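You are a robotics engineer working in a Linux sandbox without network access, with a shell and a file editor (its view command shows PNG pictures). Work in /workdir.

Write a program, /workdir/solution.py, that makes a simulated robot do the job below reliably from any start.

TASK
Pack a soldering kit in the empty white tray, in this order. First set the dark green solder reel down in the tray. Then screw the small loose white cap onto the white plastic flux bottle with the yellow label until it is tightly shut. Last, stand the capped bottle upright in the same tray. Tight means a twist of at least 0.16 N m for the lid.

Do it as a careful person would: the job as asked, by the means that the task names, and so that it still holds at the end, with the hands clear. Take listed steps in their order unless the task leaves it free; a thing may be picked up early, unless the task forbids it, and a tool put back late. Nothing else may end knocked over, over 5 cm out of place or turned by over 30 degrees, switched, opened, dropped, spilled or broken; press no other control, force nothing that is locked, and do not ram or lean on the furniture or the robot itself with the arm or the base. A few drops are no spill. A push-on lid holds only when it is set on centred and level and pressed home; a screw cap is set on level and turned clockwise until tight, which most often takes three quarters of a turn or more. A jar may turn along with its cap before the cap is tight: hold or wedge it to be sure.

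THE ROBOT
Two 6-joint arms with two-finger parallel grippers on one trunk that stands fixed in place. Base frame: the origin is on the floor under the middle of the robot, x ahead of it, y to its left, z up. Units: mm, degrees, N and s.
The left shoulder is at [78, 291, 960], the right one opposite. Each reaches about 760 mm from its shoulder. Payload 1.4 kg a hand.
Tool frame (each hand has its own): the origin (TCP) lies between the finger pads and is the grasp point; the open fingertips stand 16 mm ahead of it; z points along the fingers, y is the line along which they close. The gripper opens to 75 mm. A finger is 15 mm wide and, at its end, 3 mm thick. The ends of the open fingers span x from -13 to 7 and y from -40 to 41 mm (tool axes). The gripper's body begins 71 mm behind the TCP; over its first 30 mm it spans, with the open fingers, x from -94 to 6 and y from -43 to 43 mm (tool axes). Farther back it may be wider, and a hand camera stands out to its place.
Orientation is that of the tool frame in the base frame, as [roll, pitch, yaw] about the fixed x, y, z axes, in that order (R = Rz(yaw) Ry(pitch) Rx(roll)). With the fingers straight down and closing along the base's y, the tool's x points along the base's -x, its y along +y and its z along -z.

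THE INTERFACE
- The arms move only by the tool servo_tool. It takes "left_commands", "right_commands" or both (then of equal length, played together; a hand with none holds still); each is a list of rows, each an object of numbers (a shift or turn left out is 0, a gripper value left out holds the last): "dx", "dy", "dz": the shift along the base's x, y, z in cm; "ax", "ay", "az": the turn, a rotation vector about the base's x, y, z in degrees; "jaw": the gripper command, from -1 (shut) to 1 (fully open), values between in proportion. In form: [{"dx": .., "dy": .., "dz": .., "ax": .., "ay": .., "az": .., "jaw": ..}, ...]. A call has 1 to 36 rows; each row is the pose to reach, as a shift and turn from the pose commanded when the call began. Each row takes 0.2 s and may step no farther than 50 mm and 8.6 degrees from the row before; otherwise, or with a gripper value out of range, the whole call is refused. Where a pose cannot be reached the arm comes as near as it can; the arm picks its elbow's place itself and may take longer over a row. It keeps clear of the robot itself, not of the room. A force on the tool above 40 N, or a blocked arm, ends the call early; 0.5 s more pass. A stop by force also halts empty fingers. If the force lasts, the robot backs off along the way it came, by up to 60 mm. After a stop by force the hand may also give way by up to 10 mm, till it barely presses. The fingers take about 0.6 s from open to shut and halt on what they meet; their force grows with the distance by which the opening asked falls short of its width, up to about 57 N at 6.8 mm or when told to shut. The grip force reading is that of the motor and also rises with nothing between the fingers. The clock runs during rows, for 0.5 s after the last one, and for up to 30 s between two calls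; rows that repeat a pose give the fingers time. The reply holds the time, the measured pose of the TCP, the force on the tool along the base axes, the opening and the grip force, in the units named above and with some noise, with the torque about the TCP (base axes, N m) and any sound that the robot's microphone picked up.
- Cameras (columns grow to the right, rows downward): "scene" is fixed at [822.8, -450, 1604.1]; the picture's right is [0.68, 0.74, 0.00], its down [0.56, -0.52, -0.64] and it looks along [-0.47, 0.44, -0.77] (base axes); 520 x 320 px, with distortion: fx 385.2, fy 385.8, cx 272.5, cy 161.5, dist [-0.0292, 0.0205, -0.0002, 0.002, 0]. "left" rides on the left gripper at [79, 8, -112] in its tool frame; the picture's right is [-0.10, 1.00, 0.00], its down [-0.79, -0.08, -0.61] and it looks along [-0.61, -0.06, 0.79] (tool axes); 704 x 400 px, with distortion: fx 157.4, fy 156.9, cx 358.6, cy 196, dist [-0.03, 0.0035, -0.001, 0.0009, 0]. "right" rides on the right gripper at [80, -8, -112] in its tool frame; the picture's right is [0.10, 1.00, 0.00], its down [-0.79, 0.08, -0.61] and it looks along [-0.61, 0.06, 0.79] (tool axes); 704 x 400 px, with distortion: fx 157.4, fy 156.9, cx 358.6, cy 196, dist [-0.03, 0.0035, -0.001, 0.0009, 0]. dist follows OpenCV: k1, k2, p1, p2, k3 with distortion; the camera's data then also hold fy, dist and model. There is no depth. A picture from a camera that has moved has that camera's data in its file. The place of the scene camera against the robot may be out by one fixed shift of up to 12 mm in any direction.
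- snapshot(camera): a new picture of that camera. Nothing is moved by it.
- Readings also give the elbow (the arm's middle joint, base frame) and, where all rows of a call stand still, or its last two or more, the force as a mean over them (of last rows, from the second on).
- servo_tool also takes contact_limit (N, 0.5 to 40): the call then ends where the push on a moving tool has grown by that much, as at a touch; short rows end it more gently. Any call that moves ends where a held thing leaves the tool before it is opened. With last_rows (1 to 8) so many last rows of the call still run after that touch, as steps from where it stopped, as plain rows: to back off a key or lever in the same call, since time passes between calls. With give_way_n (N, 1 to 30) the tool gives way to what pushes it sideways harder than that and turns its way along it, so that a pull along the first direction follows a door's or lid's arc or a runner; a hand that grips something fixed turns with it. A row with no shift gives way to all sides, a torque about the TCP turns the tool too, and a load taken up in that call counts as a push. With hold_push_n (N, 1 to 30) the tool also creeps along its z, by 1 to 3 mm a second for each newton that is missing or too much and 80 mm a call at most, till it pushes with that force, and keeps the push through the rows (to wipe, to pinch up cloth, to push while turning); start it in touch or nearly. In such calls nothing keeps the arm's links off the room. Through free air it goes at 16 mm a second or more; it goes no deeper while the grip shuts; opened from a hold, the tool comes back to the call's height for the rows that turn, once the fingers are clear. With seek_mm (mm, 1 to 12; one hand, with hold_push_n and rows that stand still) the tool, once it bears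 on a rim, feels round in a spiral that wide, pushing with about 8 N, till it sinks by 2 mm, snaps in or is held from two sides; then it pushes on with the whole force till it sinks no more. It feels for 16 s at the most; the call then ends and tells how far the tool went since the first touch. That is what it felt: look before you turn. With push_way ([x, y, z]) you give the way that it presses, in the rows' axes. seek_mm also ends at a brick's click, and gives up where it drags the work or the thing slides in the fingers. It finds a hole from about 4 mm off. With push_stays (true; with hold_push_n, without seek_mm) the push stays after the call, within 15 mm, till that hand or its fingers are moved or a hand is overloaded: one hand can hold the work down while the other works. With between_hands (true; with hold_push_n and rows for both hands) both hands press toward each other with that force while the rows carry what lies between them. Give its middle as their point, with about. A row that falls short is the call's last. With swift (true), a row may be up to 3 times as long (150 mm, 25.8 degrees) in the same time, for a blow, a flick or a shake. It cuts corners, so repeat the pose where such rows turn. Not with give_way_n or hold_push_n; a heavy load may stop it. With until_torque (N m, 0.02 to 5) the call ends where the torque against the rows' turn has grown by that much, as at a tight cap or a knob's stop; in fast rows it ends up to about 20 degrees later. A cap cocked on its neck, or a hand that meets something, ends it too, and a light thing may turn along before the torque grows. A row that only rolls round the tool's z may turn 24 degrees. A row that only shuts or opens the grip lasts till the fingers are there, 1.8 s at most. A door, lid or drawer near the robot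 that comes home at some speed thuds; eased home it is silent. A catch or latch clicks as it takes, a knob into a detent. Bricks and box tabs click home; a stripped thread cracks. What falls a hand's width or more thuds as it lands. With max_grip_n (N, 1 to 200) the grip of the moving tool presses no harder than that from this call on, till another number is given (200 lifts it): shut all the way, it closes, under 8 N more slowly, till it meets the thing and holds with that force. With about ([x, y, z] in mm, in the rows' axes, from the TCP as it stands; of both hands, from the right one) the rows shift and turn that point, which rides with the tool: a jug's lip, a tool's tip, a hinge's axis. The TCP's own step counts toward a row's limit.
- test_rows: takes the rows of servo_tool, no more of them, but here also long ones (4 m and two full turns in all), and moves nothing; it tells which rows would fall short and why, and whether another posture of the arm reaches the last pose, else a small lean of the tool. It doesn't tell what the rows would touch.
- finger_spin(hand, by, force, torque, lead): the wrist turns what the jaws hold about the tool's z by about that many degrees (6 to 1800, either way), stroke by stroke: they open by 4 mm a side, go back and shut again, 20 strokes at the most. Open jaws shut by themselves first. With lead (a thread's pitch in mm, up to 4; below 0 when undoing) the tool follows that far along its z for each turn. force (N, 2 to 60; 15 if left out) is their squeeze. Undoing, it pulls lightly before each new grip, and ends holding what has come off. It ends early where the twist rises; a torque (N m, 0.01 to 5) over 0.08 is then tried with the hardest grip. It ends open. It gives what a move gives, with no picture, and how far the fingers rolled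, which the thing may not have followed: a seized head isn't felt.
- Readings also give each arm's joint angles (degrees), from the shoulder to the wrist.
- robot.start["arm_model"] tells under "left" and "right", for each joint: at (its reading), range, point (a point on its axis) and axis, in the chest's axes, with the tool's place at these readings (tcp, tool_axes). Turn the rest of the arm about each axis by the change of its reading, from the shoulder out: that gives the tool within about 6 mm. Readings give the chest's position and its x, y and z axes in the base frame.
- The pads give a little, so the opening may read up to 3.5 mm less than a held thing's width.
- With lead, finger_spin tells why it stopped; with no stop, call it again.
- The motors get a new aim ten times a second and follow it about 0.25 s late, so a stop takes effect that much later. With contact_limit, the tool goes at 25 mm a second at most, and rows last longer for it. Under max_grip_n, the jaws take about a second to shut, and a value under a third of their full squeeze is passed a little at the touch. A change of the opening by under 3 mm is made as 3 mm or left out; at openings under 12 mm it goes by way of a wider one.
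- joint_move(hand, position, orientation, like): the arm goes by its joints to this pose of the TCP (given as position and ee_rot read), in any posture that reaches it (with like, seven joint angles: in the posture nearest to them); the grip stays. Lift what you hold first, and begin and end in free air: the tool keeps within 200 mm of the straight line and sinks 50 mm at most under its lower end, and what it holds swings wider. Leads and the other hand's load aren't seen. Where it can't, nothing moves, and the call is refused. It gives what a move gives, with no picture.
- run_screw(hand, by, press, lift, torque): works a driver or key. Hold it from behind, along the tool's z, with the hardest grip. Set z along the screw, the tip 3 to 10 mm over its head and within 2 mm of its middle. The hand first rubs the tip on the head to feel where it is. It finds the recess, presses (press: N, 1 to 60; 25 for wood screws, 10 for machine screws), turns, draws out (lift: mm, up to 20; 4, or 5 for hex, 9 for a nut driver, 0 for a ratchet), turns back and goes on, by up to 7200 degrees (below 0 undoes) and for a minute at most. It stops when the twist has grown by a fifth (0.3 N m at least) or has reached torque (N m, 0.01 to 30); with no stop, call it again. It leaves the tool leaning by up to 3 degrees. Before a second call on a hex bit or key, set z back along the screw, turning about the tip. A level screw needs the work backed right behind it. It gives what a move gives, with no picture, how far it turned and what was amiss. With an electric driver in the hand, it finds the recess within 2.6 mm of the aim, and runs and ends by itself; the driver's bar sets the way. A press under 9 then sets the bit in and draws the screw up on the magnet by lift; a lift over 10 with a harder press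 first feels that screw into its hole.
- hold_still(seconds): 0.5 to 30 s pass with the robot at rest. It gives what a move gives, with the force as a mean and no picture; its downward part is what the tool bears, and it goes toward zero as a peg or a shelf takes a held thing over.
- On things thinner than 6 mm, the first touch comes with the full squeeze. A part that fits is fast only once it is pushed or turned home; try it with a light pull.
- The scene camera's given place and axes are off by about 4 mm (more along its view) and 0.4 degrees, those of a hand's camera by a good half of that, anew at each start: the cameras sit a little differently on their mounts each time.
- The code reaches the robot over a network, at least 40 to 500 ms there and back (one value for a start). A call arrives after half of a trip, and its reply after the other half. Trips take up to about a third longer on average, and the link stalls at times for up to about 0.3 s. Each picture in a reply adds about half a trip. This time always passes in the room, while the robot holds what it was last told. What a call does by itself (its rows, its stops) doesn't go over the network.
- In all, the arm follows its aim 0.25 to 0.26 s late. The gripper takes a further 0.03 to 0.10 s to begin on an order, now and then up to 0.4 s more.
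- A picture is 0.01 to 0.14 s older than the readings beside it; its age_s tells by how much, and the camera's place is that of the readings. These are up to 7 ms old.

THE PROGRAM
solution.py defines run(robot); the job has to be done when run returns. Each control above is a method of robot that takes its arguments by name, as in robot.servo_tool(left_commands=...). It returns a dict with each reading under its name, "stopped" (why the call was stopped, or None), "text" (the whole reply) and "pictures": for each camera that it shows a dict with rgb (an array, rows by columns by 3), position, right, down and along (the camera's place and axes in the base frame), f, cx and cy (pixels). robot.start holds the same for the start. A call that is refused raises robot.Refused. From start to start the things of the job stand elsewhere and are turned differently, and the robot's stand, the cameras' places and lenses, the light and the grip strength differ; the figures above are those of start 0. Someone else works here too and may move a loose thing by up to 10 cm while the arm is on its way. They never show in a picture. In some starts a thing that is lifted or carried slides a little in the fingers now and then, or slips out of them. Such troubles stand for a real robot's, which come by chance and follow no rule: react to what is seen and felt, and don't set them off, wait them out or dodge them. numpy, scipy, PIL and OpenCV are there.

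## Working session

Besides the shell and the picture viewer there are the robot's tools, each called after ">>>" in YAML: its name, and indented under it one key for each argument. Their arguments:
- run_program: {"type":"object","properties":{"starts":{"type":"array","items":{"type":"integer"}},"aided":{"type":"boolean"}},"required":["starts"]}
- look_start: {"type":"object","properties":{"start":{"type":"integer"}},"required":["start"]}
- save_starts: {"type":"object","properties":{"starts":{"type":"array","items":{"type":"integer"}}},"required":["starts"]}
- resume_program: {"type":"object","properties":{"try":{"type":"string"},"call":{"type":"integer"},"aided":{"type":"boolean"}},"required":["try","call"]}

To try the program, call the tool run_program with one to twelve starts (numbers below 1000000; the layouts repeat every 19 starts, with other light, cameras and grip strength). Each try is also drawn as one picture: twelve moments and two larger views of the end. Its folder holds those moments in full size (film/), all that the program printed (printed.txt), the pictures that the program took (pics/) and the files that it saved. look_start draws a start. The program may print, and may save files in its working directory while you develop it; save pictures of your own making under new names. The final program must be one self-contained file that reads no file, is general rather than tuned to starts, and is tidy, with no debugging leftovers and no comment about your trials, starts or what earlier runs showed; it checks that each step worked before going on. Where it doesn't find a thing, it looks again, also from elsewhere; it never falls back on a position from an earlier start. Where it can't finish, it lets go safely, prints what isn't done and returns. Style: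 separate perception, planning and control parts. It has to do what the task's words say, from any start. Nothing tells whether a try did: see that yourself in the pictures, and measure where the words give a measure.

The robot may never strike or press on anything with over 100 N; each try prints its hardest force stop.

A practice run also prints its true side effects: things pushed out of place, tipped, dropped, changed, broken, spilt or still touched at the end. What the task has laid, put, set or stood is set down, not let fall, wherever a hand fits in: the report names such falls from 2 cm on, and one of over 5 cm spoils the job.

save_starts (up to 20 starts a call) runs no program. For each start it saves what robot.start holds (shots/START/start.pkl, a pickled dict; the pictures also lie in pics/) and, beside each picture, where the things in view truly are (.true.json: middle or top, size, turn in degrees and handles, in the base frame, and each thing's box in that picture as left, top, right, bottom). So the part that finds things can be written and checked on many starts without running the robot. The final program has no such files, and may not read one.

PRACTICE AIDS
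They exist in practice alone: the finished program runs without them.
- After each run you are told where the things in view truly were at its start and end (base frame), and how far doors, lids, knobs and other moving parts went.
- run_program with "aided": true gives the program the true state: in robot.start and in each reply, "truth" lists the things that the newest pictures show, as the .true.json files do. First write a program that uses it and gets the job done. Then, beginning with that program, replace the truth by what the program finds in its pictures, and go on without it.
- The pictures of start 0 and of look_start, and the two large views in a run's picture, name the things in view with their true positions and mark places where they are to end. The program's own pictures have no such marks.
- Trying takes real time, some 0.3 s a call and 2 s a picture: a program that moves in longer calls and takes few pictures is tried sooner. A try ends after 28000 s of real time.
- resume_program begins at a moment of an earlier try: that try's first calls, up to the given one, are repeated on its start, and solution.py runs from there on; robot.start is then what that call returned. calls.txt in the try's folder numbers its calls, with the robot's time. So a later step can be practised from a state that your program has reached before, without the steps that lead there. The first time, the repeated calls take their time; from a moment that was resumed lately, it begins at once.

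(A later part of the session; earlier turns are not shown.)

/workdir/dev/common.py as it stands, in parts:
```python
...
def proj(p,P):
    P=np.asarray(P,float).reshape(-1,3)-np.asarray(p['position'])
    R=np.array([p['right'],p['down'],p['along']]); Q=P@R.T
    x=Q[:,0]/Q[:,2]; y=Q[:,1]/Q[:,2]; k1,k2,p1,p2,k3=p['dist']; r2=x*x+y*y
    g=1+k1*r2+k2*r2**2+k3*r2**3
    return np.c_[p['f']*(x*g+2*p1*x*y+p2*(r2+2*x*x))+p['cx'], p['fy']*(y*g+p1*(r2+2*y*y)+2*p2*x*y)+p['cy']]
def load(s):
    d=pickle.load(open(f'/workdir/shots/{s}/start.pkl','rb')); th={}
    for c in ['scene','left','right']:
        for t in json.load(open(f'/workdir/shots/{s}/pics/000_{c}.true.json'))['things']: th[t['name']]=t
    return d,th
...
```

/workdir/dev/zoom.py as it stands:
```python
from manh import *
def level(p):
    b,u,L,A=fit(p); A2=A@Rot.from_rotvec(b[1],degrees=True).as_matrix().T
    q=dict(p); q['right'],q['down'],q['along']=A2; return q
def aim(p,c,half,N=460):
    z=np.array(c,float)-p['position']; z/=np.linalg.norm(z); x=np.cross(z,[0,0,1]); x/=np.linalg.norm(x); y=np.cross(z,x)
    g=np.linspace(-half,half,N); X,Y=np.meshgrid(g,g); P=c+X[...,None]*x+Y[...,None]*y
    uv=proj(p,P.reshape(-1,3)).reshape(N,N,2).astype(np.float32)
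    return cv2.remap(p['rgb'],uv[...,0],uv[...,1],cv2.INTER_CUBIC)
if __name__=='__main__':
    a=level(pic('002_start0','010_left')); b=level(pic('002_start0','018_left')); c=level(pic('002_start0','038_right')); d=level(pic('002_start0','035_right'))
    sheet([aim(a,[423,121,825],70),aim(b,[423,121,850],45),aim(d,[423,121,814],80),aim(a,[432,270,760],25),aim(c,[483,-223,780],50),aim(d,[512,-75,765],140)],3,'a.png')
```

View /workdir/view/a.png

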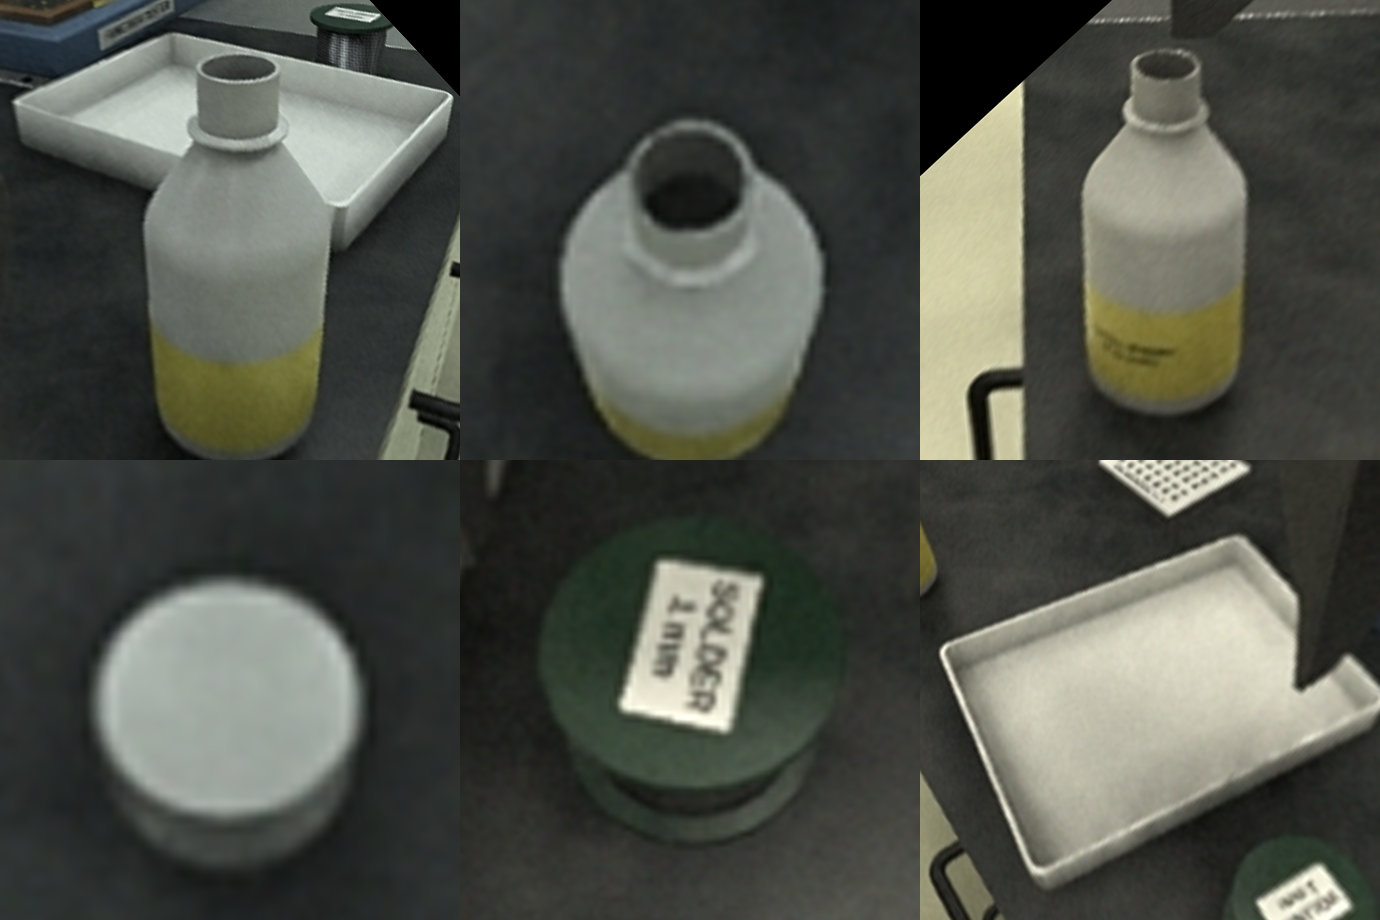

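```bash
cd /workdir/dev; cat > kin.py <<'E'
import numpy as np
from scipy.spatial.transform import Rotation as Rot
def rot(v): return Rot.from_rotvec(v,degrees=True).as_matrix()
def rv(R): return Rot.from_matrix(R).as_rotvec(degrees=True)
DOWN=np.diag([-1.,1,-1])
USE=[0,1,3,4,5,6]
class Kin:
    def __init__(s,start,h):
        m=start['arm_model'][h]; c=np.array(start['chest position'])
        s.at=np.array(m['at'])[USE]; s.range=np.array(m['range'])[USE]
        s.pt=np.array(m['point'])[USE]+c; s.ax=np.array(m['axis'])[USE]; s.ax/=np.linalg.norm(s.ax,axis=1)[:,None]
        s.tcp=np.array(m['tcp'])+c; s.R=Rot.from_matrix(np.array(m['tool_axes']).T).as_matrix()
    def fk(s,q,jac=False):
        Rs=rot(s.ax*(q-s.at)[:,None]); R=np.eye(3); t=np.zeros(3); A=[];P=[]
        for Ri,p,a in zip(Rs,s.pt,s.ax):
            A.append(R@a); P.append(R@p+t); t=t+R@(p-Ri@p); R=R@Ri
        p=R@s.tcp+t
        if jac:
            A=np.array(A); return p,R@s.R,np.vstack([np.radians(np.cross(A,p-np.array(P))).T,A.T])
        return p,R@s.R
    def ik(s,p,R,q=None):
        q=(s.at if q is None else q).copy()
        for i in range(60):
            p0,R0,J=s.fk(q,True); e=np.r_[p-p0,rv(R@R0.T)]
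            if np.abs(e).max()<1e-3: return q
            d=np.linalg.solve(J.T@J+1e-3*np.eye(6),J.T@e); d*=min(1,20/np.abs(d).max()); q=np.clip(q+d,s.range[:,0],s.range[:,1])
        return None
def pose(r,h): return np.array(r[h+'_position']), Rot.from_euler('xyz',r[h+'_ee_rot'],degrees=True).as_matrix()
E
cat > exp1.py <<'E'
import pickle
def run(robot):
    log=[]; cmd={h:pose(robot.start,h) for h in ('left','right')}; K={h:Kin(robot.start,h) for h in cmd}
    def move(h,p,R,hold=0,**kw):
        p0,R0=cmd[h]; d=np.array(p)-p0; w=rv(R@R0.T)
        n=int(max(1,np.ceil(np.linalg.norm(d)/30),np.ceil(np.linalg.norm(w)/7)))
        rows=[dict(zip(('dx','dy','dz','ax','ay','az'),map(float,np.r_[d*i/n/10,w*i/n]))) for i in list(range(1,n+1))+[n]*hold]
        r=robot.servo_tool(**{h+'_commands':rows},**kw); cmd[h]=(np.array(p,float),R); r['cmd']=cmd[h]; r['hand']=h; r.pop('truth',0); log.append(r)
        if r['stopped']: print(r['stopped'])
    rng=np.random.default_rng(1)
    for h,sg in (('right',-1),('left',1)):
        home=cmd[h]; n=0
        if h=='right': move('left',[280,330,1000],DOWN)
        while n<(8 if h=='right' else 24):
            p=np.array([rng.uniform(340,540),sg*rng.uniform(80,330),rng.uniform(930,980)])
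            az=np.degrees(np.arctan2(p[1]-sg*300,p[0]-60)); tilt=rng.choice([0,0,20,40]); yaw=rng.uniform(-90,90) if tilt==0 else rng.uniform(-20,20)
            R=rot([0,0,az+yaw])@rot([0,-tilt,0])@DOWN
            q=K[h].ik(p,R)
            if q is None or q[2]<25 or q[3]>86: continue
            move(h,p,R); n+=1
            log[-1]['pic']=robot.snapshot(camera=h)['pictures'][h]
        if h=='right': move(h,[280,-400,1000],DOWN)
    p,R=np.array([420,200,940.]),DOWN
    move('left',p,R)
    for i in range(80):
        p=np.array([420,200,940.])+rng.normal(size=3)*(6 if i<40 else 2)
        move('left',p,rot(rng.normal(size=3)*(1 if i<40 else 0.3))@DOWN,hold=0 if i%2 else 3)
        if i%10==0:
            r=robot.hold_still(seconds=2); r['cmd']=cmd['left']; r['hand']='left'; r['still']=1; r.pop('truth',0); log.append(r)
    pickle.dump((robot.start,log),open('log.pkl','wb'))
E
cat kin.py exp1.py > ../solution.py
```

```text
(no output)
```

>>> run_program:
  starts: [12,8]
  aided: true

```text
start 12: the program ran to its end; ended at 187 s after 155 calls; force stops 0; side effects: none; picture: runs/003_start12/film.png
truly, at the start (base frame, mm): solder reel middle [511.0, -243.0, 772.0], turned 41.0 degrees; parts tray middle [466.0, 17.0, 765.0], turned -179.0 degrees; flux bottle middle [502.0, 196.0, 814.0], turned 130.0 degrees; lid middle [419.0, 270.0, 758.0], turned -90.0 degrees; calibration plate middle [644.0, 95.0, 757.0], turned -86.0 degrees
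truly, at the end (base frame, mm): solder reel middle [511.0, -243.0, 772.0], turned 41.0 degrees; parts tray middle [466.0, 17.0, 765.0], turned -179.0 degrees; flux bottle middle [502.0, 196.0, 814.0], turned 130.0 degrees; lid middle [419.0, 270.0, 758.0], turned -90.0 degrees; calibration plate middle [644.0, 95.0, 757.0], turned -86.0 degrees; power board middle [694.0, 232.0, 781.0], turned -90.0 degrees; power board middle [694.0, 305.0, 781.0], turned -92.0 degrees; board tray middle [694.0, 305.0, 761.0], turned -90.0 degrees; plug-in relay middle [712.0, 295.0, 771.0], turned -92.0 degrees; power board middle [694.0, 378.0, 781.0], turned -89.0 degrees; plug-in relay middle [712.0, 368.0, 771.0], turned -89.0 degrees; plug-in relay middle [705.0, -35.0, 759.0], turned -70.0 degrees; cross screwdriver middle [450.0, 30.0, 557.0], turned -87.0 degrees; inspect button middle [722.0, 490.0, 808.0], slid to -0.0 (shut 0.0, open 3.0)
truly, parts that move: test button slides from 0 (shut) to 3 (open) mm: -0 at the start, -0 to -0 on the way, -0 at the end; tester hood turns from 0 (shut) to 92 (open) degrees: -0 at the start, -0 to -0 on the way, -0 at the end; tool drawer slides from 0 (shut) to 380 (open) mm: 0 at the start, 0 to 0 on the way, 0 at the end; inspect button slides from 0 (shut) to 3 (open) mm: -0 at the start, -0 to -0 on the way, -0 at the end; read code button slides from 0 (shut) to 3 (open) mm: -0 at the start, -0 to -0 on the way, -0 at the end; calibrate button slides from 0 (shut) to 3 (open) mm: -0 at the start, -0 to -0 on the way, -0 at the end

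start 8: the program ran to its end; ended at 198 s after 155 calls; force stops 0; side effects: none; picture: runs/003_start8/film.png
truly, at the start (base frame, mm): solder reel middle [434.0, -451.0, 772.0], turned -53.0 degrees; parts tray middle [550.0, -182.0, 765.0], turned 173.0 degrees; flux bottle middle [428.0, 43.0, 814.0], turned -112.0 degrees; lid middle [490.0, 167.0, 758.0], turned -90.0 degrees
truly, at the end (base frame, mm): solder reel middle [434.0, -451.0, 772.0], turned -53.0 degrees; parts tray middle [550.0, -182.0, 765.0], turned 173.0 degrees; flux bottle middle [428.0, 43.0, 814.0], turned -112.0 degrees; lid middle [490.0, 167.0, 758.0], turned -90.0 degrees; power board middle [765.0, 202.0, 781.0], turned -92.0 degrees; power board middle [765.0, 275.0, 781.0], turned -89.0 degrees; power board middle [765.0, 129.0, 781.0], turned -90.0 degrees; board tray middle [765.0, 202.0, 761.0], turned -90.0 degrees; plug-in relay middle [783.0, 191.0, 771.0], turned -92.0 degrees; plug-in relay middle [783.0, 265.0, 771.0], turned -89.0 degrees; inspect button middle [722.0, 440.0, 808.0], slid to -0.0 (shut 0.0, open 3.0); calibration plate middle [715.0, -8.0, 757.0], turned -86.0 degrees; cross screwdriver middle [450.0, -20.0, 557.0], turned -87.0 degrees; plug-in relay middle [705.0, -85.0, 759.0], turned -70.0 degrees; read code button middle [722.0, 505.0, 808.0], slid to -0.0 (shut 0.0, open 3.0)
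truly, parts that move: tester hood turns from 0 (shut) to 92 (open) degrees: -0 at the start, -0 to -0 on the way, -0 at the end; test button slides from 0 (shut) to 3 (open) mm: -0 at the start, -0 to -0 on the way, -0 at the end; tool drawer slides from 0 (shut) to 380 (open) mm: 0 at the start, 0 to 0 on the way, 0 at the end; inspect button slides from 0 (shut) to 3 (open) mm: -0 at the start, -0 to -0 on the way, -0 at the end; read code button slides from 0 (shut) to 3 (open) mm: -0 at the start, -0 to -0 on the way, -0 at the end; calibrate button slides from 0 (shut) to 3 (open) mm: -0 at the start, -0 to -0 on the way, -0 at the end; blue bar lamp switch turns from -35 (shut) to 35 (open) degrees: 35 at the start, 35 to 35 on the way, 35 at the end
```

```bash
ls /workdir/runs
```

```text
002_start0
003_start12
003_start8
```

```bash
cd /workdir/dev; cat > an1.py <<'E'
from common import *
from kin import *
import sys
st,log=pickle.load(open(f'../runs/{sys.argv[1]}/log.pkl','rb'))
K={h:Kin(st,h) for h in ('left','right')}; last={}
for i,r in enumerate(log):
    h=r['hand']; q=np.array(r[h+'_joint angles'])[USE]; qc=K[h].ik(*r['cmd'],q); p,R=pose(r,h); pf,Rf=K[h].fk(q)
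    qm=K[h].ik(p,R,q)
    if qc is None: print(i,'no ik'); continue
    if i<int(sys.argv[3]) and i>=int(sys.argv[2]):
        print(i,h[0],'S' if 'still' in r else ' ','dqc',np.round(qc-last.get(h,(qc,))[0],1),'dq',np.round(qm-last.get(h,(0,qm))[1],1),'q-qc',np.round(qm-qc,1),'e',np.round(p-r['cmd'][0],1),'fk',np.round(pf-p,1))
    last[h]=(qc,qm)
E
python3 an1.py 003_start12 0 62 | sed 's/  */ /g'
```

```text
0 l dqc [0. 0. 0. 0. 0. 0.] dq [0. 0. 0. 0. 0. 0.] q-qc [-0. 0.4 0.1 -0.5 -0.1 0.4] e [ 2.1 -0.3 -2.2] fk [0. 0.1 0.2]
1 r dqc [0. 0. 0. 0. 0. 0.] dq [0. 0. 0. 0. 0. 0.] q-qc [-0.1 -0.4 -0.1 0.3 -0.3 -0. ] e [-0.3 -0.1 2.7] fk [0.5 0. 0.2]
2 r dqc [ 2.4 -4.9 1.7 2.9 -7.6 -9. ] dq [ 2.5 -4.1 1.6 2. -6.8 -8.6] q-qc [-0.1 0.4 -0.3 -0.6 0.5 0.4] e [ 3.4 -1.8 0.3] fk [ 0.4 0.3 -0.1]
3 r dqc [ 0.9 -17.9 11.8 7.1 -8.3 -10. ] dq [ 0.8 -17.8 11.9 6.9 -8.2 -10.1] q-qc [-0.2 0.5 -0.2 -0.8 0.6 0.4] e [ 4. -2. 0.5] fk [0.1 0.1 0. ]
4 r dqc [ 13.1 51.2 -55.7 43.5 9.9 27.5] dq [ 13. 49.9 -54.6 43.9 9.5 26.9] q-qc [-0.3 -0.8 0.9 -0.4 0.2 -0.2] e [-1.4 -2.8 1.1] fk [0.2 0. 0.3]
5 r dqc [ 9.9 0.2 -7.3 7.1 -0. -13.2] dq [ 10.1 0.5 -7.6 7.1 -0.1 -12.4] q-qc [-0.1 -0.5 0.6 -0.4 0.1 0.6] e [-0.6 -0.6 0.6] fk [0.2 0.6 0.3]
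6 r dqc [-3.1 -0.1 -2.3 2.4 0. 60.8] dq [-2.8 1.1 -3.2 2.8 -0. 59.9] q-qc [ 0.3 0.7 -0.3 -0. 0.1 -0.3] e [ 0.3 2. -3.5] fk [-0.1 0.1 0.1]
7 r dqc [-19.3 -8. 15.4 -26.5 -5.9 -79.6] dq [-19.3 -8.2 15.5 -26.3 -5.6 -78.8] q-qc [ 0.3 0.6 -0.2 0.2 0.3 0.4] e [ 0. 1.3 -3. ] fk [ 0.1 0.2 -0. ]
8 r dqc [17.2 -5.5 9.3 15.4 5.9 -5.9] dq [17.1 -5.7 9.4 14.8 5.3 -5.8] q-qc [ 0.2 0.5 -0.1 -0.5 -0.3 0.5] e [ 1.4 2.8 -2.3] fk [0.5 0.1 0.2]
9 r dqc [-40.9 -13. 4.4 8.6 0. 1.5] dq [-41.1 -13.5 4.9 9. 0.6 1.3] q-qc [ 0.1 0. 0.4 -0.1 0.3 0.3] e [-1.2 -0.1 -1.5] fk [ 0.2 0.5 -0.3]
10 l dqc [ 15. 35.3 -38.2 2.9 0. 58.9] dq [ 14.9 34.1 -37.6 3.3 0.1 58. ] q-qc [-0.1 -0.8 0.7 -0.1 -0. -0.6] e [-2.3 1.3 2.4] fk [-0.5 -0.2 -0.2]
11 l dqc [-9.9 6.9 -4.9 -2. -0. -2.6] dq [-9.9 7.3 -5.5 -1.3 0. -2.1] q-qc [-0.1 -0.5 0.1 0.6 -0. -0. ] e [-2.9 0.5 2.9] fk [-0.3 0. -0.2]
12 l dqc [ 34.2 -26.9 32. -24.4 5.3 -35. ] dq [ 34.1 -25.9 31.8 -25. 4.9 -34.7] q-qc [-0.1 0.5 -0.1 0. -0.5 0.2] e [-0.1 -0.8 -3.1] fk [0.3 0.2 0.1]
13 l dqc [ -9.4 -8.7 26.7 -38.4 -0.7 -9.3] dq [ -9.2 -8.6 26.1 -37.8 -0. -9.4] q-qc [ 0.1 0.7 -0.6 0.7 0.3 0.2] e [ 0.2 -0.2 -2. ] fk [-0.1 0.2 -0.2]
14 l dqc [ -8.1 13.2 -22.9 9.8 0.7 0.8] dq [ -8.1 11.8 -21.5 8.7 0.1 0.5] q-qc [ 0. -0.7 0.8 -0.4 -0.3 -0.1] e [-2.1 -0.7 1.2] fk [ 0.4 -0. 0.5]
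15 l dqc [-15.2 -28.9 35.1 -4.3 -19.4 -23.8] dq [-15.4 -27.8 33.9 -4.6 -18.9 -23.3] q-qc [-0.1 0.4 -0.4 -0.8 0.1 0.4] e [4.8 0.8 1.9] fk [0.2 0.1 0.3]
16 l dqc [ 20.6 30.8 -35.2 2.5 8.6 10.8] dq [ 20.6 29.8 -34.1 3.1 8.3 10.3] q-qc [-0.1 -0.6 0.6 -0.2 -0.1 -0.1] e [-1.8 1.2 1.4] fk [ 0. -0. 0.]
17 l dqc [ 1.8 11.9 -24.2 32.2 2.2 -2.6] dq [ 1.7 11.7 -24. 32. 2.2 -2.4] q-qc [-0.2 -0.9 0.8 -0.4 -0.2 0.1] e [-1. 1.6 2.9] fk [-0.1 -0. -0.3]
18 l dqc [-13.7 -23. 37.7 -34.8 7.4 14.1] dq [-13.2 -21.5 36.7 -34.3 7.7 13.7] q-qc [ 0.3 0.6 -0.2 0. 0.1 -0.3] e [ 0.4 -2.2 -3. ] fk [ 0.1 -0. 0.3]
19 l dqc [ 6. 7.3 -10.5 3.9 -13.3 -16. ] dq [ 5.5 6.1 -9.3 3. -12.9 -15.3] q-qc [-0.2 -0.6 1. -0.9 0.5 0.4] e [-0.5 2.9 -0.1] fk [ 0. -0.2 0.1]
20 l dqc [-11.9 10.2 -19.4 48.3 9.2 66.6] dq [-11.7 10.4 -20.1 49.1 9. 65.7] q-qc [ 0.1 -0.4 0.3 -0.1 0.3 -0.6] e [-0.9 0.7 1.4] fk [-0.2 0.3 -0.1]
21 l dqc [ 13.9 3.1 -4.6 -18.3 -1.9 -60.6] dq [ 13.7 3. -4.6 -18.1 -1.9 -59.8] q-qc [-0.1 -0.5 0.3 0.2 0.2 0.3] e [-1.2 1.8 2.5] fk [ 0.3 0.3 -0.2]
22 l dqc [ 16.3 -4.8 9.2 15.6 1.9 -24.8] dq [ 16.2 -3.7 8.5 15.2 1.3 -25.1] q-qc [-0.2 0.6 -0.4 -0.2 -0.4 0. ] e [ 2.2 -1.2 -2.2] fk [ 0.3 -0.1 0.4]
23 l dqc [-40.9 10.8 -22.1 11.3 0. 77.7] dq [-40.6 9.6 -21.2 11.3 0.4 77.3] q-qc [ 0.2 -0.5 0.5 -0.2 0.1 -0.4] e [-1.3 -0.9 1.4] fk [ 0.5 -0.3 0.2]
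24 l dqc [ 17.3 -25.7 40.8 -55.2 0. -47.7] dq [ 17.1 -24.6 40.2 -54.9 0.3 -46.8] q-qc [-0.1 0.5 -0.1 0. 0.4 0.5] e [ 0.5 1.2 -3.6] fk [-0.2 0.5 -0.1]
25 l dqc [ 8.3 -9.5 11.9 18.2 -5.2 -14.6] dq [ 7.9 -9.6 11.6 17.8 -5.5 -15.1] q-qc [-0.4 0.4 -0.4 -0.4 0.1 -0. ] e [3.9 1.3 0.1] fk [ 0.4 -0. 0.1]
26 l dqc [-13.8 -1.1 6.8 -26.4 6. 15.5] dq [-13.3 -2.1 6.9 -25.5 5.6 15.1] q-qc [ 0.1 -0.6 -0.3 0.6 -0.4 -0.5] e [-0.5 -1.2 4.2] fk [ 0.5 0.1 -0.1]
27 l dqc [-10.2 -16.3 12.4 4.4 -7.7 -9.2] dq [-10.2 -15.6 12.5 3.2 -6.8 -8.6] q-qc [ 0.1 0.2 -0.2 -0.6 0.5 0.1] e [3.2 1. 1.7] fk [ 0.1 0. -0.3]
28 l dqc [ 29.1 59.9 -83.9 43.6 5.3 4.1] dq [ 28.7 58.9 -83.2 44. 5. 4.1] q-qc [-0.2 -0.9 0.6 -0.2 0.1 0.2] e [-0.1 2.5 4.3] fk [0.1 0.3 0.4]
29 l dqc [-28.5 -29.6 48.2 1.3 1.5 82. ] dq [-28.2 -28.1 47.2 1.1 1.6 81.6] q-qc [ 0.1 0.6 -0.5 -0.3 0.3 -0.2] e [ 3.5 0.5 -1.3] fk [ 0.1 0.2 -0.3]
30 l dqc [ 12.3 7.5 -11.4 -16. -1.5 -82. ] dq [ 12.1 6.2 -10.2 -15.7 -1.3 -81.4] q-qc [-0.1 -0.6 0.7 -0.1 0.4 0.3] e [-2.4 1.9 0.7] fk [-0. 0. 0.1]
31 l dqc [ 3.1 8.1 -10. 21.8 1.5 4.7] dq [ 3.1 7.9 -10. 21.7 0.9 4.2] q-qc [-0.2 -0.8 0.7 -0.2 -0.2 -0.1] e [-1.9 0.8 2. ] fk [0.2 0.3 0.1]
32 l dqc [ 14. -15.5 14.7 0.8 -0. -34.5] dq [ 13.8 -14. 13.7 0.3 -0. -34.1] q-qc [-0.3 0.6 -0.2 -0.8 -0.2 0.3] e [ 4.1 -0.8 -2.9] fk [0.1 0.2 0.2]
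33 l dqc [ -3.6 28.3 -33.4 5.1 -0. -47.4] dq [ -3.2 26.7 -32.3 5.5 0.2 -47.5] q-qc [ 0.1 -0.9 0.8 -0.3 -0. 0.2] e [-1.8 -0.1 3.4] fk [-0. 0. -0.3]
34 l dqc [-6. -9. 14.8 -5.8 0. 95.3] dq [-5.9 -7.5 14.1 -5.7 0.1 94.6] q-qc [ 0.2 0.6 0.1 -0.1 0.1 -0.4] e [-0.3 -0.7 -3.9] fk [ 0.1 0.2 -0.5]
35 l dqc [-2.6 -3.4 4. -1.5 -1. -2.5] dq [-2.8 -3.3 3.6 -1.3 -0.7 -1.7] q-qc [-0. 0.7 -0.3 0.2 0.3 0.4] e [ 0.4 0.6 -3.5] fk [ 0. 0.2 -0.4]
36 l S dqc [0. 0. 0. 0. 0. 0.] dq [ 0. -0. 0. -0. 0. 0.] q-qc [ 0. 0.7 -0.2 0.1 0.3 0.4] e [ 0.3 0.6 -3.5] fk [ 0.1 0.2 -0.4]
37 l dqc [ 3.4 2.5 -1.7 1.4 1.9 0.6] dq [ 3.3 0.9 -0.8 1.1 1.4 0. ] q-qc [-0.1 -0.8 0.7 -0.1 -0.3 -0.2] e [-2.1 0.7 2.4] fk [-0.1 -0.3 0. ]
38 l dqc [ 0.5 2.4 -5.9 2.9 -0.9 2.2] dq [ 0.4 2.5 -6. 2.8 -0.5 2.1] q-qc [-0.2 -0.7 0.7 -0.3 0.2 -0.3] e [-0.7 2.5 1.5] fk [-0. 0.2 -0.3]
39 l dqc [-3.1 0. 2.7 -3.9 0.5 -2.1] dq [-2.8 0.1 2. -3.6 0.1 -1.5] q-qc [ 0.2 -0.6 -0. 0. -0.1 0.4] e [ 0. -1.7 4.3] fk [-0.3 0.3 0.1]
40 l dqc [ 0.4 -3.4 5.5 -1. -0.9 -0.2] dq [ 0.2 -2.3 5.8 -1.1 -0.3 -0.5] q-qc [-0. 0.5 0.3 -0. 0.4 0.1] e [-1.1 1.8 -4.4] fk [ 0.3 -0.2 0.1]
41 l dqc [ 1.5 1.1 -3. 0.8 -0.6 1.9] dq [ 1.3 0.2 -2.8 0.7 -0.7 1.6] q-qc [-0.2 -0.4 0.5 -0.1 0.4 -0.2] e [-1. 2.8 0.4] fk [-0.1 0.1 0. ]
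42 l dqc [ 0.3 0.2 -0.2 0.5 1.8 0.3] dq [ 0.2 0.1 -0.1 0.1 1.2 0.2] q-qc [-0.3 -0.6 0.5 -0.4 -0.3 -0.3] e [0. 1.2 1.2] fk [-0.5 -0.2 0.1]
43 l dqc [ 0.6 -1.1 2.9 -2.6 -0. -0. ] dq [ 0.6 -0.1 2.1 -2.1 0. -0. ] q-qc [-0.3 0.4 -0.2 0.1 -0.2 -0.3] e [ 0.6 1.4 -1.4] fk [ 0.2 -0. 0.2]
44 l dqc [-2.2 2.1 -4.1 3. -2.9 -1.2] dq [-1.8 0.6 -3. 2.3 -2.5 -0.8] q-qc [ 0.1 -1.1 0.9 -0.6 0.2 0. ] e [-1.2 0.2 2.7] fk [-0.3 -0.2 -0.1]
45 l dqc [ 0.5 -2.8 4.7 -2. 0.9 0. ] dq [ 0.1 -0.8 3.4 -1.2 0.3 -0.2] q-qc [-0.2 1. -0.4 0.3 -0.5 -0.1] e [ 0.4 0.1 -4. ] fk [0.2 0. 0.3]
46 l dqc [ 1.9 1.6 -6.2 3.1 0.9 2.7] dq [ 1.9 0.1 -4.9 2.3 1.1 2.4] q-qc [-0.2 -0.6 0.9 -0.5 -0.3 -0.5] e [-1. 1.1 0.2] fk [ 0.4 -0.1 -0.2]
47 l S dqc [0. 0. 0. 0. 0. 0.] dq [ 0. 0. -0. 0. 0. 0.] q-qc [-0.2 -0.6 0.8 -0.5 -0.3 -0.4] e [-0.9 1. 0.2] fk [ 0.3 0. -0.2]
48 l dqc [-1.3 0.5 2.5 -1.1 0.1 -2.6] dq [-1.1 0.4 1.7 -0.7 0. -2. ] q-qc [-0. -0.7 -0. -0.2 -0.4 0.2] e [ 0.7 -1.1 4.1] fk [0.1 0.4 0.1]
49 l dqc [ 0.4 2.1 -2.5 0.7 0.1 0.9] dq [ 0.2 2.4 -2.3 1.1 0. 0.1] q-qc [-0.2 -0.4 0.2 0.2 -0.4 -0.6] e [-1.6 1. 1.8] fk [-0.5 0.7 -0.2]
50 l dqc [-0.8 -3.3 6.3 -3.6 -1. -2. ] dq [-0.4 -2. 5.5 -3.6 -0.2 -1. ] q-qc [ 0.2 0.9 -0.5 0.3 0.4 0.4] e [ 0.8 -0.6 -3.1] fk [ 0.2 0.2 -0.2]
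51 l dqc [ 0.3 0.7 -4.8 3.5 0.3 2. ] dq [ 0.1 0.2 -4.2 3.4 0. 1.3] q-qc [ 0. 0.4 0.1 0.2 0.2 -0.3] e [-1.3 0.7 -2.8] fk [0.4 0.4 0.2]
52 l dqc [-2.2 -3. 7. -2.5 -0.1 -2.5] dq [-2.2 -2.3 5.9 -2.1 -0. -1.9] q-qc [ 0. 1.1 -1. 0.6 0.3 0.4] e [ 1.4 -0. -2.5] fk [-0.3 0.2 -0.4]
53 l dqc [ 2.1 0.6 -3.2 1.5 0.5 2.6] dq [ 2. -0.1 -2.3 1.1 0.3 1.8] q-qc [-0.1 0.4 -0.1 0.2 0. -0.5] e [-0.3 1. -2.1] fk [ 0.2 -0.3 0.2]
54 l dqc [ 0.1 0.2 0.4 -1.7 0. -0.6] dq [-0.1 -0. 0.1 -1.4 -0.1 -0.3] q-qc [-0.2 0.2 -0.4 0.5 -0.1 -0.1] e [-0. 1.2 0.6] fk [ 0.2 0.2 -0.2]
55 l dqc [-0.1 1.8 -2.4 2.4 1.1 0.4] dq [ 0. 0.7 -1.2 1.6 1. 0.3] q-qc [-0.1 -0.8 0.8 -0.4 -0.2 -0.2] e [-1.5 0.5 1.8] fk [0.3 0.3 0.3]
56 l dqc [-0.1 -0.7 -1.2 1. -0.9 -0.5] dq [-0.1 0.1 -1.5 1.1 -0.6 -0.2] q-qc [-0.1 0.1 0.5 -0.2 0.1 0.1] e [-0.8 1.4 -2.3] fk [0.1 0.4 0.3]
57 l dqc [ 0.8 3.1 -2.2 1.1 -0.5 1. ] dq [ 0.7 2.3 -2.1 1.1 -0.1 0.5] q-qc [-0.3 -0.7 0.6 -0.2 0.5 -0.4] e [-0.5 3.6 1.9] fk [-0.1 -0.4 0.1]
58 l S dqc [0. 0. 0. 0. 0. 0.] dq [ 0. 0. -0. 0. -0. 0.] q-qc [-0.2 -0.7 0.6 -0.2 0.5 -0.3] e [-0.4 3.5 1.9] fk [-0.2 -0.3 0.1]
59 l dqc [-0.5 -1.1 2. -2.5 2.2 -1.3] dq [-0.1 -0.1 0.8 -1.9 1.6 -0.6] q-qc [ 0.1 0.3 -0.6 0.4 -0.1 0.4] e [ 0.5 -1.5 0.4] fk [-0.3 0.4 -0.2]
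60 l dqc [ 0.3 -2.1 4.6 -3.8 -1.2 2.5] dq [ 0. -1.7 4.9 -4.1 -0.9 1.6] q-qc [-0.1 0.7 -0.2 0.1 0.2 -0.5] e [ 0.4 1.7 -3.6] fk [0.5 0.4 0.3]
61 l dqc [ 0.3 2.1 -3.7 2.9 -0.7 -2.1] dq [ 0.3 0.3 -2.8 2.3 -0.4 -1.4] q-qc [-0.2 -1. 0.7 -0.5 0.5 0.2] e [0.1 2.6 3.3] fk [-0.2 0.5 -0.4]
```

```bash
cd /workdir/dev; cat > an2.py <<'E'
from zoom import *
from kin import *
import sys
def sample(img,uv):
    sh=uv.shape[:-1]; uv=uv.reshape(-1,uv.shape[-2],2).astype(np.float32)
    return cv2.remap(img,uv[...,0],uv[...,1],cv2.INTER_CUBIC,borderMode=cv2.BORDER_REPLICATE).reshape(*sh,-1)
GRIP=np.int32([[305,160],[415,160],[490,240],[485,290],[440,320],[440,400],[285,400],[285,320],[238,280],[235,240]])
def ring(c,r,n=48):
    a=np.arange(n)*2*np.pi/n; return np.c_[c[0]+r*np.cos(a),c[1]+r*np.sin(a),np.full(n,c[2])],np.c_[-np.sin(a),np.cos(a),0*a]
def tray_pts(t,L=110,W=80,z=780):
    a=np.radians(t['yaw']); R=np.array([[np.cos(a),-np.sin(a),0],[np.sin(a),np.cos(a),0],[0,0,1]]); P=[];T=[];N=[]
    for sx,sy in ((1,0),(0,1),(-1,0),(0,-1)):
        n=np.array([sx,sy,0.]); tg=np.array([-sy,sx,0.]); h=(W if sx else L); l=(L if sx else W)
        for u in np.linspace(-l+14,l-14,16): P.append(n*h+tg*u); T.append(tg); N.append(n)
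    return np.array(P)@R.T+[*t['centre'][:2],z],np.array(T)@R.T,np.array(N)@R.T
def edges(p,P,T,reach):
    uv=proj(p,P); t=proj(p,P+T)-uv; t/=np.linalg.norm(t,axis=1)[:,None]; n=np.c_[-t[:,1],t[:,0]]
    o=np.arange(-reach,reach+.01,0.25); g=p['grey']
    pr=sample(g,uv[:,None]+o[None,:,None]*n[:,None])[...,0]
    d=-(pr[:,4:]-pr[:,:-4]); oo=o[2:-2]; k=np.clip(d.argmax(1),1,len(oo)-2); i=np.arange(len(k))
    a,b,c=d[i,k-1],d[i,k],d[i,k+1]; off=oo[k]+0.25*np.clip(0.5*(a-c)/np.minimum(a-2*b+c,-1e-6),-1,1)
    ok=(b>8)&(uv[:,0]>8)&(uv[:,0]<696)&(uv[:,1]>8)&(uv[:,1]<392)&np.array([cv2.pointPolygonTest(GRIP,tuple(map(float,u)),False)<0 for u in uv])
    ok&=((P-p['position'])@p['along'])>30
    J=np.stack([np.sum((proj(p,P+e*0.1)-uv)*n,1)/0.1 for e in np.eye(3)],1)
    return uv,n,off,ok,J
def locate(p,th,dbg=None):
    p=level(p); p['grey']=cv2.cvtColor(p['rgb'],cv2.COLOR_RGB2GRAY).astype(np.float32); p0=p['position'].copy()
    P,T,N=tray_pts(th['parts tray']); far=np.sum((P-p0)*N,1)>0
    Pc,Tc=ring([*th['lid']['centre'][:2],766],14); kind=np.r_[np.zeros(far.sum()),np.ones(len(Pc))]
    P=np.r_[P[far],Pc]; T=np.r_[T[far],Tc]
    for reach in (9,6,4,3,2,2):
        uv,n,off,ok,J=edges(p,P,T,reach); w=ok*1.; d=np.zeros(3)
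        for it in range(8):
            H=J.T@(J*w[:,None])+np.eye(3)*1e-3; d=np.linalg.solve(H,J.T@(w*off)); e=off-J@d; w=ok/(1+(e/(reach/6))**2)**2
        p['position']=p['position']-d
    return p,p['position']-p0,np.sqrt(np.diag(np.linalg.inv(H)))*0.3,[np.sum((w>0.4)&(kind==k)) for k in (0,1)],[np.median(e[(kind==k)&ok]) for k in (0,1)]
if __name__=='__main__':
  for run,s in (('003_start12',12),('003_start8',8)):
    st,log=pickle.load(open(f'../runs/{run}/log.pkl','rb')); th={t['name']:t for t in st['truth']}; out=[]
    for r in log:
        if 'pic' not in r: continue
        h=r['hand']; p=r['pic']; q,dp,sd,cnt,med=locate(p,th); A0=np.array([p['right'],p['down'],p['along']]); A1=np.array([q['right'],q['down'],q['along']])
        E=Rot.from_matrix(A1.T@A0).as_matrix(); tp,tR=pose(r,h); tcp=q['position']+E@(tp-p['position'])
        print(h[0],np.array(r[h+'_joint angles'])[USE].round(0),'w',rv(E).round(1),'dcam',dp.round(1),'dtcp',(tcp-tp).round(1),'sd',sd.max().round(1),*cnt,np.round(med,2))
        out.append(dict(h=h,r=r,view=q,E=E,tcp=tcp,sd=sd,cnt=cnt))
    pickle.dump((st,out),open(f'{run}.pkl','wb'))
E
python3 an2.py 2>/dev/null| sed 's/  */ /g'
```

```text
r [ -1. 0. 120. 20. 96. 7.] w [-0. -1.6 0.3] dcam [-5.1 3. 0.5] dtcp [-4.1 3.7 4.3] sd 7.7 16 0 [-0. nan]
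r [ 2. -4. 122. 22. 89. -1.] w [-0.1 -1.6 0.2] dcam [-4.7 2.9 0.5] dtcp [-3.9 3.3 4.2] sd 7.6 31 0 [0.01 nan]
r [ 2. -22. 134. 29. 81. -12.] w [-0.1 -1.9 -0. ] dcam [-8.3 1.4 1.3] dtcp [-7.2 1.3 5.2] sd 1.7 25 22 [0.05 0.19]
r [15. 28. 79. 73. 90. 15.] w [ 0.5 -1.8 0.5] dcam [-2.2 1.5 -1.7] dtcp [1.3 3.3 0.9] sd 0.9 17 21 [0.12 0.32]
r [25. 28. 71. 80. 90. 3.] w [ 0.6 -2. 0.2] dcam [ 3.1 41.8 -27.3] dtcp [ 6.8 43.3 -24.3] sd 4.3 0 35 [ nan 0.04]
r [23. 30. 68. 82. 90. 63.] w [ 0.3 -1.8 -0. ] dcam [-5.4 7.9 -1. ] dtcp [-1.9 8.5 0.8] sd 0.3 36 0 [0.01 nan]
r [ 3. 22. 84. 56. 84. -16.] w [ 0.6 -1.6 0.4] dcam [-5.6 0.2 -2.4] dtcp [-3.7 1.6 1. ] sd 1.2 26 13 [-0.01 0.37]
r [ 20. 16. 93. 71. 90. -22.] w [ 1.1 -1.9 0.1] dcam [0. 0. 0.] dtcp [3.5 2.2 3. ] sd 9.5 0 0 [nan nan]
l [ 8. 33. 64. 83. 90. 52.] w [-1.6 -4.4 2.9] dcam [-8.9 -0.7 5.8] dtcp [-3. -0.3 9.5] sd 0.2 17 45 [ 0.09 -0. ]
l [-2. 40. 58. 81. 90. 50.] w [-0.7 -4.7 2.8] dcam [-9.5 -0.8 4.6] dtcp [-3.3 0.7 8.7] sd 0.4 8 48 [ 0.02 -0.03]
l [33. 15. 90. 56. 95. 15.] w [-4. -3.2 2.6] dcam [-14.3 -5.5 4.2] dtcp [-8.4 -5.8 13. ] sd 0.2 20 44 [ 0.02 -0.06]
l [ 23. 6. 116. 19. 95. 6.] w [-4.2 -3.3 1.8] dcam [-9. -9.1 2.5] dtcp [-5.9 -7.5 13. ] sd 6.3 31 0 [0.01 nan]
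l [15. 18. 95. 27. 95. 6.] w [-3.7 -3.8 1.6] dcam [-10.7 -8.6 4. ] dtcp [-8.2 -6.7 14.2] sd 6.9 23 0 [0.01 nan]
l [ -0. -10. 129. 23. 76. -17.] w [-2.6 -3.8 1.8] dcam [-12. 1.2 5.1] dtcp [-8.5 3.7 15.7] sd 0.2 27 35 [ 0.04 -0.14]
l [20. 20. 95. 26. 84. -7.] w [-3.8 -3. 2. ] dcam [ 1.4 -27.5 -12.7] dtcp [ 5.4 -25.6 -2. ] sd 0.4 29 0 [0.02 nan]
l [22. 31. 71. 58. 86. -9.] w [-3.3 -3.4 2.6] dcam [ 3.2 -28.2 -20.8] dtcp [ 10.4 -28. -11.3] sd 0.5 31 0 [0.01 nan]
l [ 9. 10. 107. 24. 94. 4.] w [-3.5 -4. 1.2] dcam [-7.6 -5.9 2.9] dtcp [-5.1 -5.1 13.1] sd 7.2 25 0 [-0.02 nan]
l [ 14. 16. 98. 26. 81. -11.] w [-3.3 -3.3 1.9] dcam [ 1.5 -28.3 -11.9] dtcp [ 5.4 -26. -1.3] sd 0.4 32 0 [ 0. nan]
l [ 3. 26. 78. 76. 90. 55.] w [-1.1 -4.5 2.5] dcam [-8.9 -1.2 6.9] dtcp [-2.9 -0.8 10.3] sd 0.4 14 46 [-0.02 0.05]
l [16. 29. 73. 58. 88. -5.] w [-2.9 -3.7 2.6] dcam [-10.3 -5.2 -0.3] dtcp [-3.3 -4.1 9.1] sd 6.7 31 0 [-0.02 nan]
l [ 33. 26. 82. 73. 90. -30.] w [-3.2 -3.6 2.9] dcam [-18.3 -2.5 6.8] dtcp [-7.5 -6.9 13.3] sd 1.2 0 44 [0.81 0. ]
l [-8. 35. 60. 84. 90. 47.] w [-0.3 -4.7 2.6] dcam [-8.6 0.4 4.8] dtcp [-2.5 2.3 8.9] sd 0.6 4 46 [-0.05 0.03]
l [ 9. 11. 101. 29. 90. 0.] w [-3.4 -3.8 1.9] dcam [-8.5 -5.8 2. ] dtcp [-5.6 -3.3 12.3] sd 7.1 30 0 [0.01 nan]
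l [ 17. 1. 112. 47. 85. -14.] w [-3. -3.7 2.7] dcam [-13.2 -0.8 3.1] dtcp [-5.4 -0.1 12.7] sd 0.5 4 44 [ 0.12 -0.08]
l [ 4. -1. 119. 21. 90. 0.] w [-3.1 -4.2 1.5] dcam [-8.2 -6.6 2.5] dtcp [-5.7 -4.6 13. ] sd 7.2 27 0 [0.01 nan]
l [ -6. -16. 132. 25. 84. -8.] w [-2.2 -4.4 1.7] dcam [-11.9 1.2 5.6] dtcp [-9.4 4.2 16.3] sd 0.2 23 38 [-0. -0.14]
l [22. 42. 48. 69. 89. -4.] w [-3.7 -4.2 2.6] dcam [ -1.2 -20.6 -13.6] dtcp [ 6.7 -20.6 -2.6] sd 0.4 30 0 [-0.03 nan]
l [-6. 14. 96. 70. 90. 78.] w [-0.5 -4.4 2.7] dcam [-5.6 2.6 11.3] dtcp [-0.7 2.5 12.1] sd 1.0 1 46 [ 0.12 -0.04]
l [ 6. 20. 85. 54. 89. -4.] w [-2.3 -4.2 2.5] dcam [-12. -0.4 3.2] dtcp [-5.5 1.7 12.4] sd 0.2 27 34 [-0.02 -0.17]
l [ 9. 28. 76. 76. 90. 0.] w [-1.9 -4.4 2.9] dcam [-12.1 0.2 -0.5] dtcp [-2.7 0.9 6.5] sd 0.2 19 41 [ 0.03 -0.03]
l [ 23. 14. 89. 76. 90. -34.] w [-2.7 -4.1 2.9] dcam [-16.9 0.8 6.2] dtcp [-5.4 -2.1 12.7] sd 2.0 0 44 [ nan 0.01]
l [ 20. 41. 57. 82. 90. -81.] w [-2.6 -4. 2.6] dcam [ -2.4 -8.4 -39. ] dtcp [ 8.9 -14.1 -36.6] sd 4.1 0 5 [ nan 0.04]
r [ -1. 0. 120. 20. 96. 8.] w [ 4. -4.8 -2.7] dcam [-2.9 6.4 2.4] dtcp [-1.3 2.2 12.1] sd 7.1 26 0 [-0. nan]
r [ 1. -4. 122. 22. 88. -2.] w [ 4.1 -4. -2.8] dcam [-15.6 -1.5 8.7] dtcp [-12.8 -5.9 19.1] sd 0.8 31 4 [ 0.02 -0.05]
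r [ 2. -22. 134. 29. 80. -12.] w [ 3.9 -3.6 -2.8] dcam [13. 18. -8.] dtcp [17. 13.6 3.1] sd 0.7 28 8 [-0.02 0.12]
r [16. 28. 79. 73. 90. 16.] w [ 3. -3.8 -4.8] dcam [ 57.4 136.2 -106.7] dtcp [ 65.4 134.9 -100.7] sd 1.4 0 34 [ nan 0.05]
r [26. 28. 72. 79. 90. 3.] w [ 3.4 -3.3 -5.1] dcam [ -8.5 8.1 -11.9] dtcp [ 1.3 7.9 -5.2] sd 6.7 15 0 [0.04 nan]
r [22. 30. 69. 82. 90. 63.] w [ 3.2 -3.3 -4.7] dcam [-3.2 5.3 3.4] dtcp [-0.4 6.2 4.7] sd 0.5 3 41 [0.04 0.07]
r [ 3. 22. 83. 56. 85. -16.] w [ 3.4 -3.6 -4.1] dcam [-9.9 3.9 -3.5] dtcp [-2. 0.7 5.9] sd 0.9 10 18 [-0.15 0.11]
r [ 20. 16. 93. 71. 90. -22.] w [ 3. -3.6 -4.8] dcam [-10.8 1.3 -12.3] dtcp [ 1.1 2.2 -5.4] sd 9.5 4 0 [-0. nan]
l [ 8. 34. 63. 83. 90. 52.] w [-1.5 1. -1.3] dcam [0.3 6.2 4.8] dtcp [-0.6 1.8 2.5] sd 0.4 13 45 [0. 0.05]
l [-1. 40. 59. 81. 90. 50.] w [-1.7 0.8 -1.5] dcam [-1.9 3.3 6.8] dtcp [-1.9 -1.5 4.5] sd 0.5 2 45 [-0.02 0.01]
l [32. 15. 90. 57. 95. 15.] w [ 0.5 1.4 -1.9] dcam [1.1 6.4 2.5] dtcp [-2.2 3.7 -0.4] sd 0.3 10 47 [-0.03 0.03]
l [ 23. 6. 116. 18. 95. 6.] w [ 0.9 1.2 -2.3] dcam [-0.3 7.1 0.9] dtcp [-2.9 2.8 -2.5] sd 0.2 26 48 [-0.01 -0.05]
l [15. 18. 95. 27. 95. 6.] w [ 0.6 1.3 -2.5] dcam [-1. 6.4 1.6] dtcp [-3.1 1.1 -1.7] sd 0.2 27 28 [-0.04 -0.01]
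l [ 0. -10. 129. 23. 76. -17.] w [-0. 0.6 -2. ] dcam [-0.4 3.1 1. ] dtcp [-2.8 -1. -0.2] sd 0.5 21 46 [-0. 0.06]
l [20. 20. 94. 26. 84. -7.] w [ 0.7 0.9 -2. ] dcam [1.5 8.2 0.8] dtcp [-1.6 4.8 -1.8] sd 0.2 30 15 [ 0.02 -0.03]
l [22. 32. 71. 58. 86. -9.] w [-0.2 1.1 -1.8] dcam [1.8 7.9 2.2] dtcp [-1.8 4.9 0.7] sd 0.5 3 41 [ 0.4 -0.09]
l [ 9. 10. 107. 23. 94. 4.] w [ 0.2 1.4 -2.1] dcam [-2.2 4.5 1. ] dtcp [-3.7 -0.2 -2.2] sd 0.2 21 40 [ 0.09 -0.14]
l [ 14. 16. 98. 26. 81. -11.] w [ 0.6 0.8 -1.9] dcam [0.1 7.9 1.6] dtcp [-2.8 4.6 -0.7] sd 0.3 27 42 [ 0.02 -0.15]
l [ 3. 26. 78. 75. 90. 55.] w [-1.3 0.6 -1.9] dcam [-4.6 2.4 8.2] dtcp [-3.9 -2. 6.3] sd 0.5 6 45 [-0.03 0.08]
l [16. 29. 73. 58. 88. -5.] w [-0.2 1.2 -1.7] dcam [1.2 7. 2.6] dtcp [-1.9 3.8 0.7] sd 0.3 17 48 [ 0.03 -0.03]
l [ 33. 26. 82. 72. 90. -30.] w [-0.6 1.4 -1.3] dcam [ 5.3 4.3 -0.3] dtcp [ 0.9 2.5 -0.1] sd 1.7 0 47 [nan 0.]
l [-8. 36. 60. 84. 90. 47.] w [-1.8 0.5 -1.6] dcam [-2.3 2.7 8. ] dtcp [-1.7 -2.4 5.6] sd 1.6 0 46 [nan -0.]
l [ 9. 11. 100. 30. 90. 0.] w [ 0.2 1.3 -1.8] dcam [-1.3 6.5 0.3] dtcp [-3. 2.7 -2.6] sd 0.2 25 38 [ 0.07 -0.09]
l [ 18. 1. 112. 47. 85. -14.] w [-0.1 0.9 -1.7] dcam [1.7 5. 1.7] dtcp [-1.6 2.2 0.4] sd 2.6 0 33 [nan 0.]
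l [ 4. -0. 119. 21. 90. 0.] w [ 0.1 1.2 -2.4] dcam [-2. 4.3 1.8] dtcp [-3.5 -1. -0.9] sd 0.2 27 48 [-0.02 0.02]
l [ -6. -16. 131. 25. 84. -8.] w [-0.2 0.8 -2.2] dcam [-0.5 1.9 0.2] dtcp [-1.8 -3.1 -1.6] sd 0.4 25 46 [-0.01 0.04]
l [22. 42. 49. 68. 89. -4.] w [ 0. 1.2 -1.7] dcam [2.6 7.8 2.7] dtcp [-0.8 5. 0.6] sd 0.3 9 37 [ 0.11 -0.06]
l [-6. 14. 96. 70. 90. 78.] w [-1.9 0.7 -1.7] dcam [-4.2 1.1 9.3] dtcp [-3.2 -3. 6.6] sd 1.4 0 47 [ nan 0.01]
l [ 6. 20. 85. 54. 89. -4.] w [-0.6 1.1 -1.8] dcam [0.1 6.2 3.3] dtcp [-2.4 2. 1.4] sd 0.3 32 46 [0.02 0.02]
l [10. 29. 75. 76. 90. 0.] w [-1.5 0.9 -1.3] dcam [3.1 1.4 0.3] dtcp [ 0.9 -3.3 -0.3] sd 7.8 17 0 [-0. nan]
l [ 23. 15. 89. 76. 90. -34.] w [-1. 1.2 -1.2] dcam [0. 0. 0.] dtcp [-4. -2.6 0.5] sd 9.5 0 0 [nan nan]
l [ 20. 42. 56. 82. 90. -81.] w [-1.1 1.2 -1.6] dcam [4.8 2.2 1.1] dtcp [0.2 0.7 3.1] sd 1.9 0 42 [nan 0.]
```

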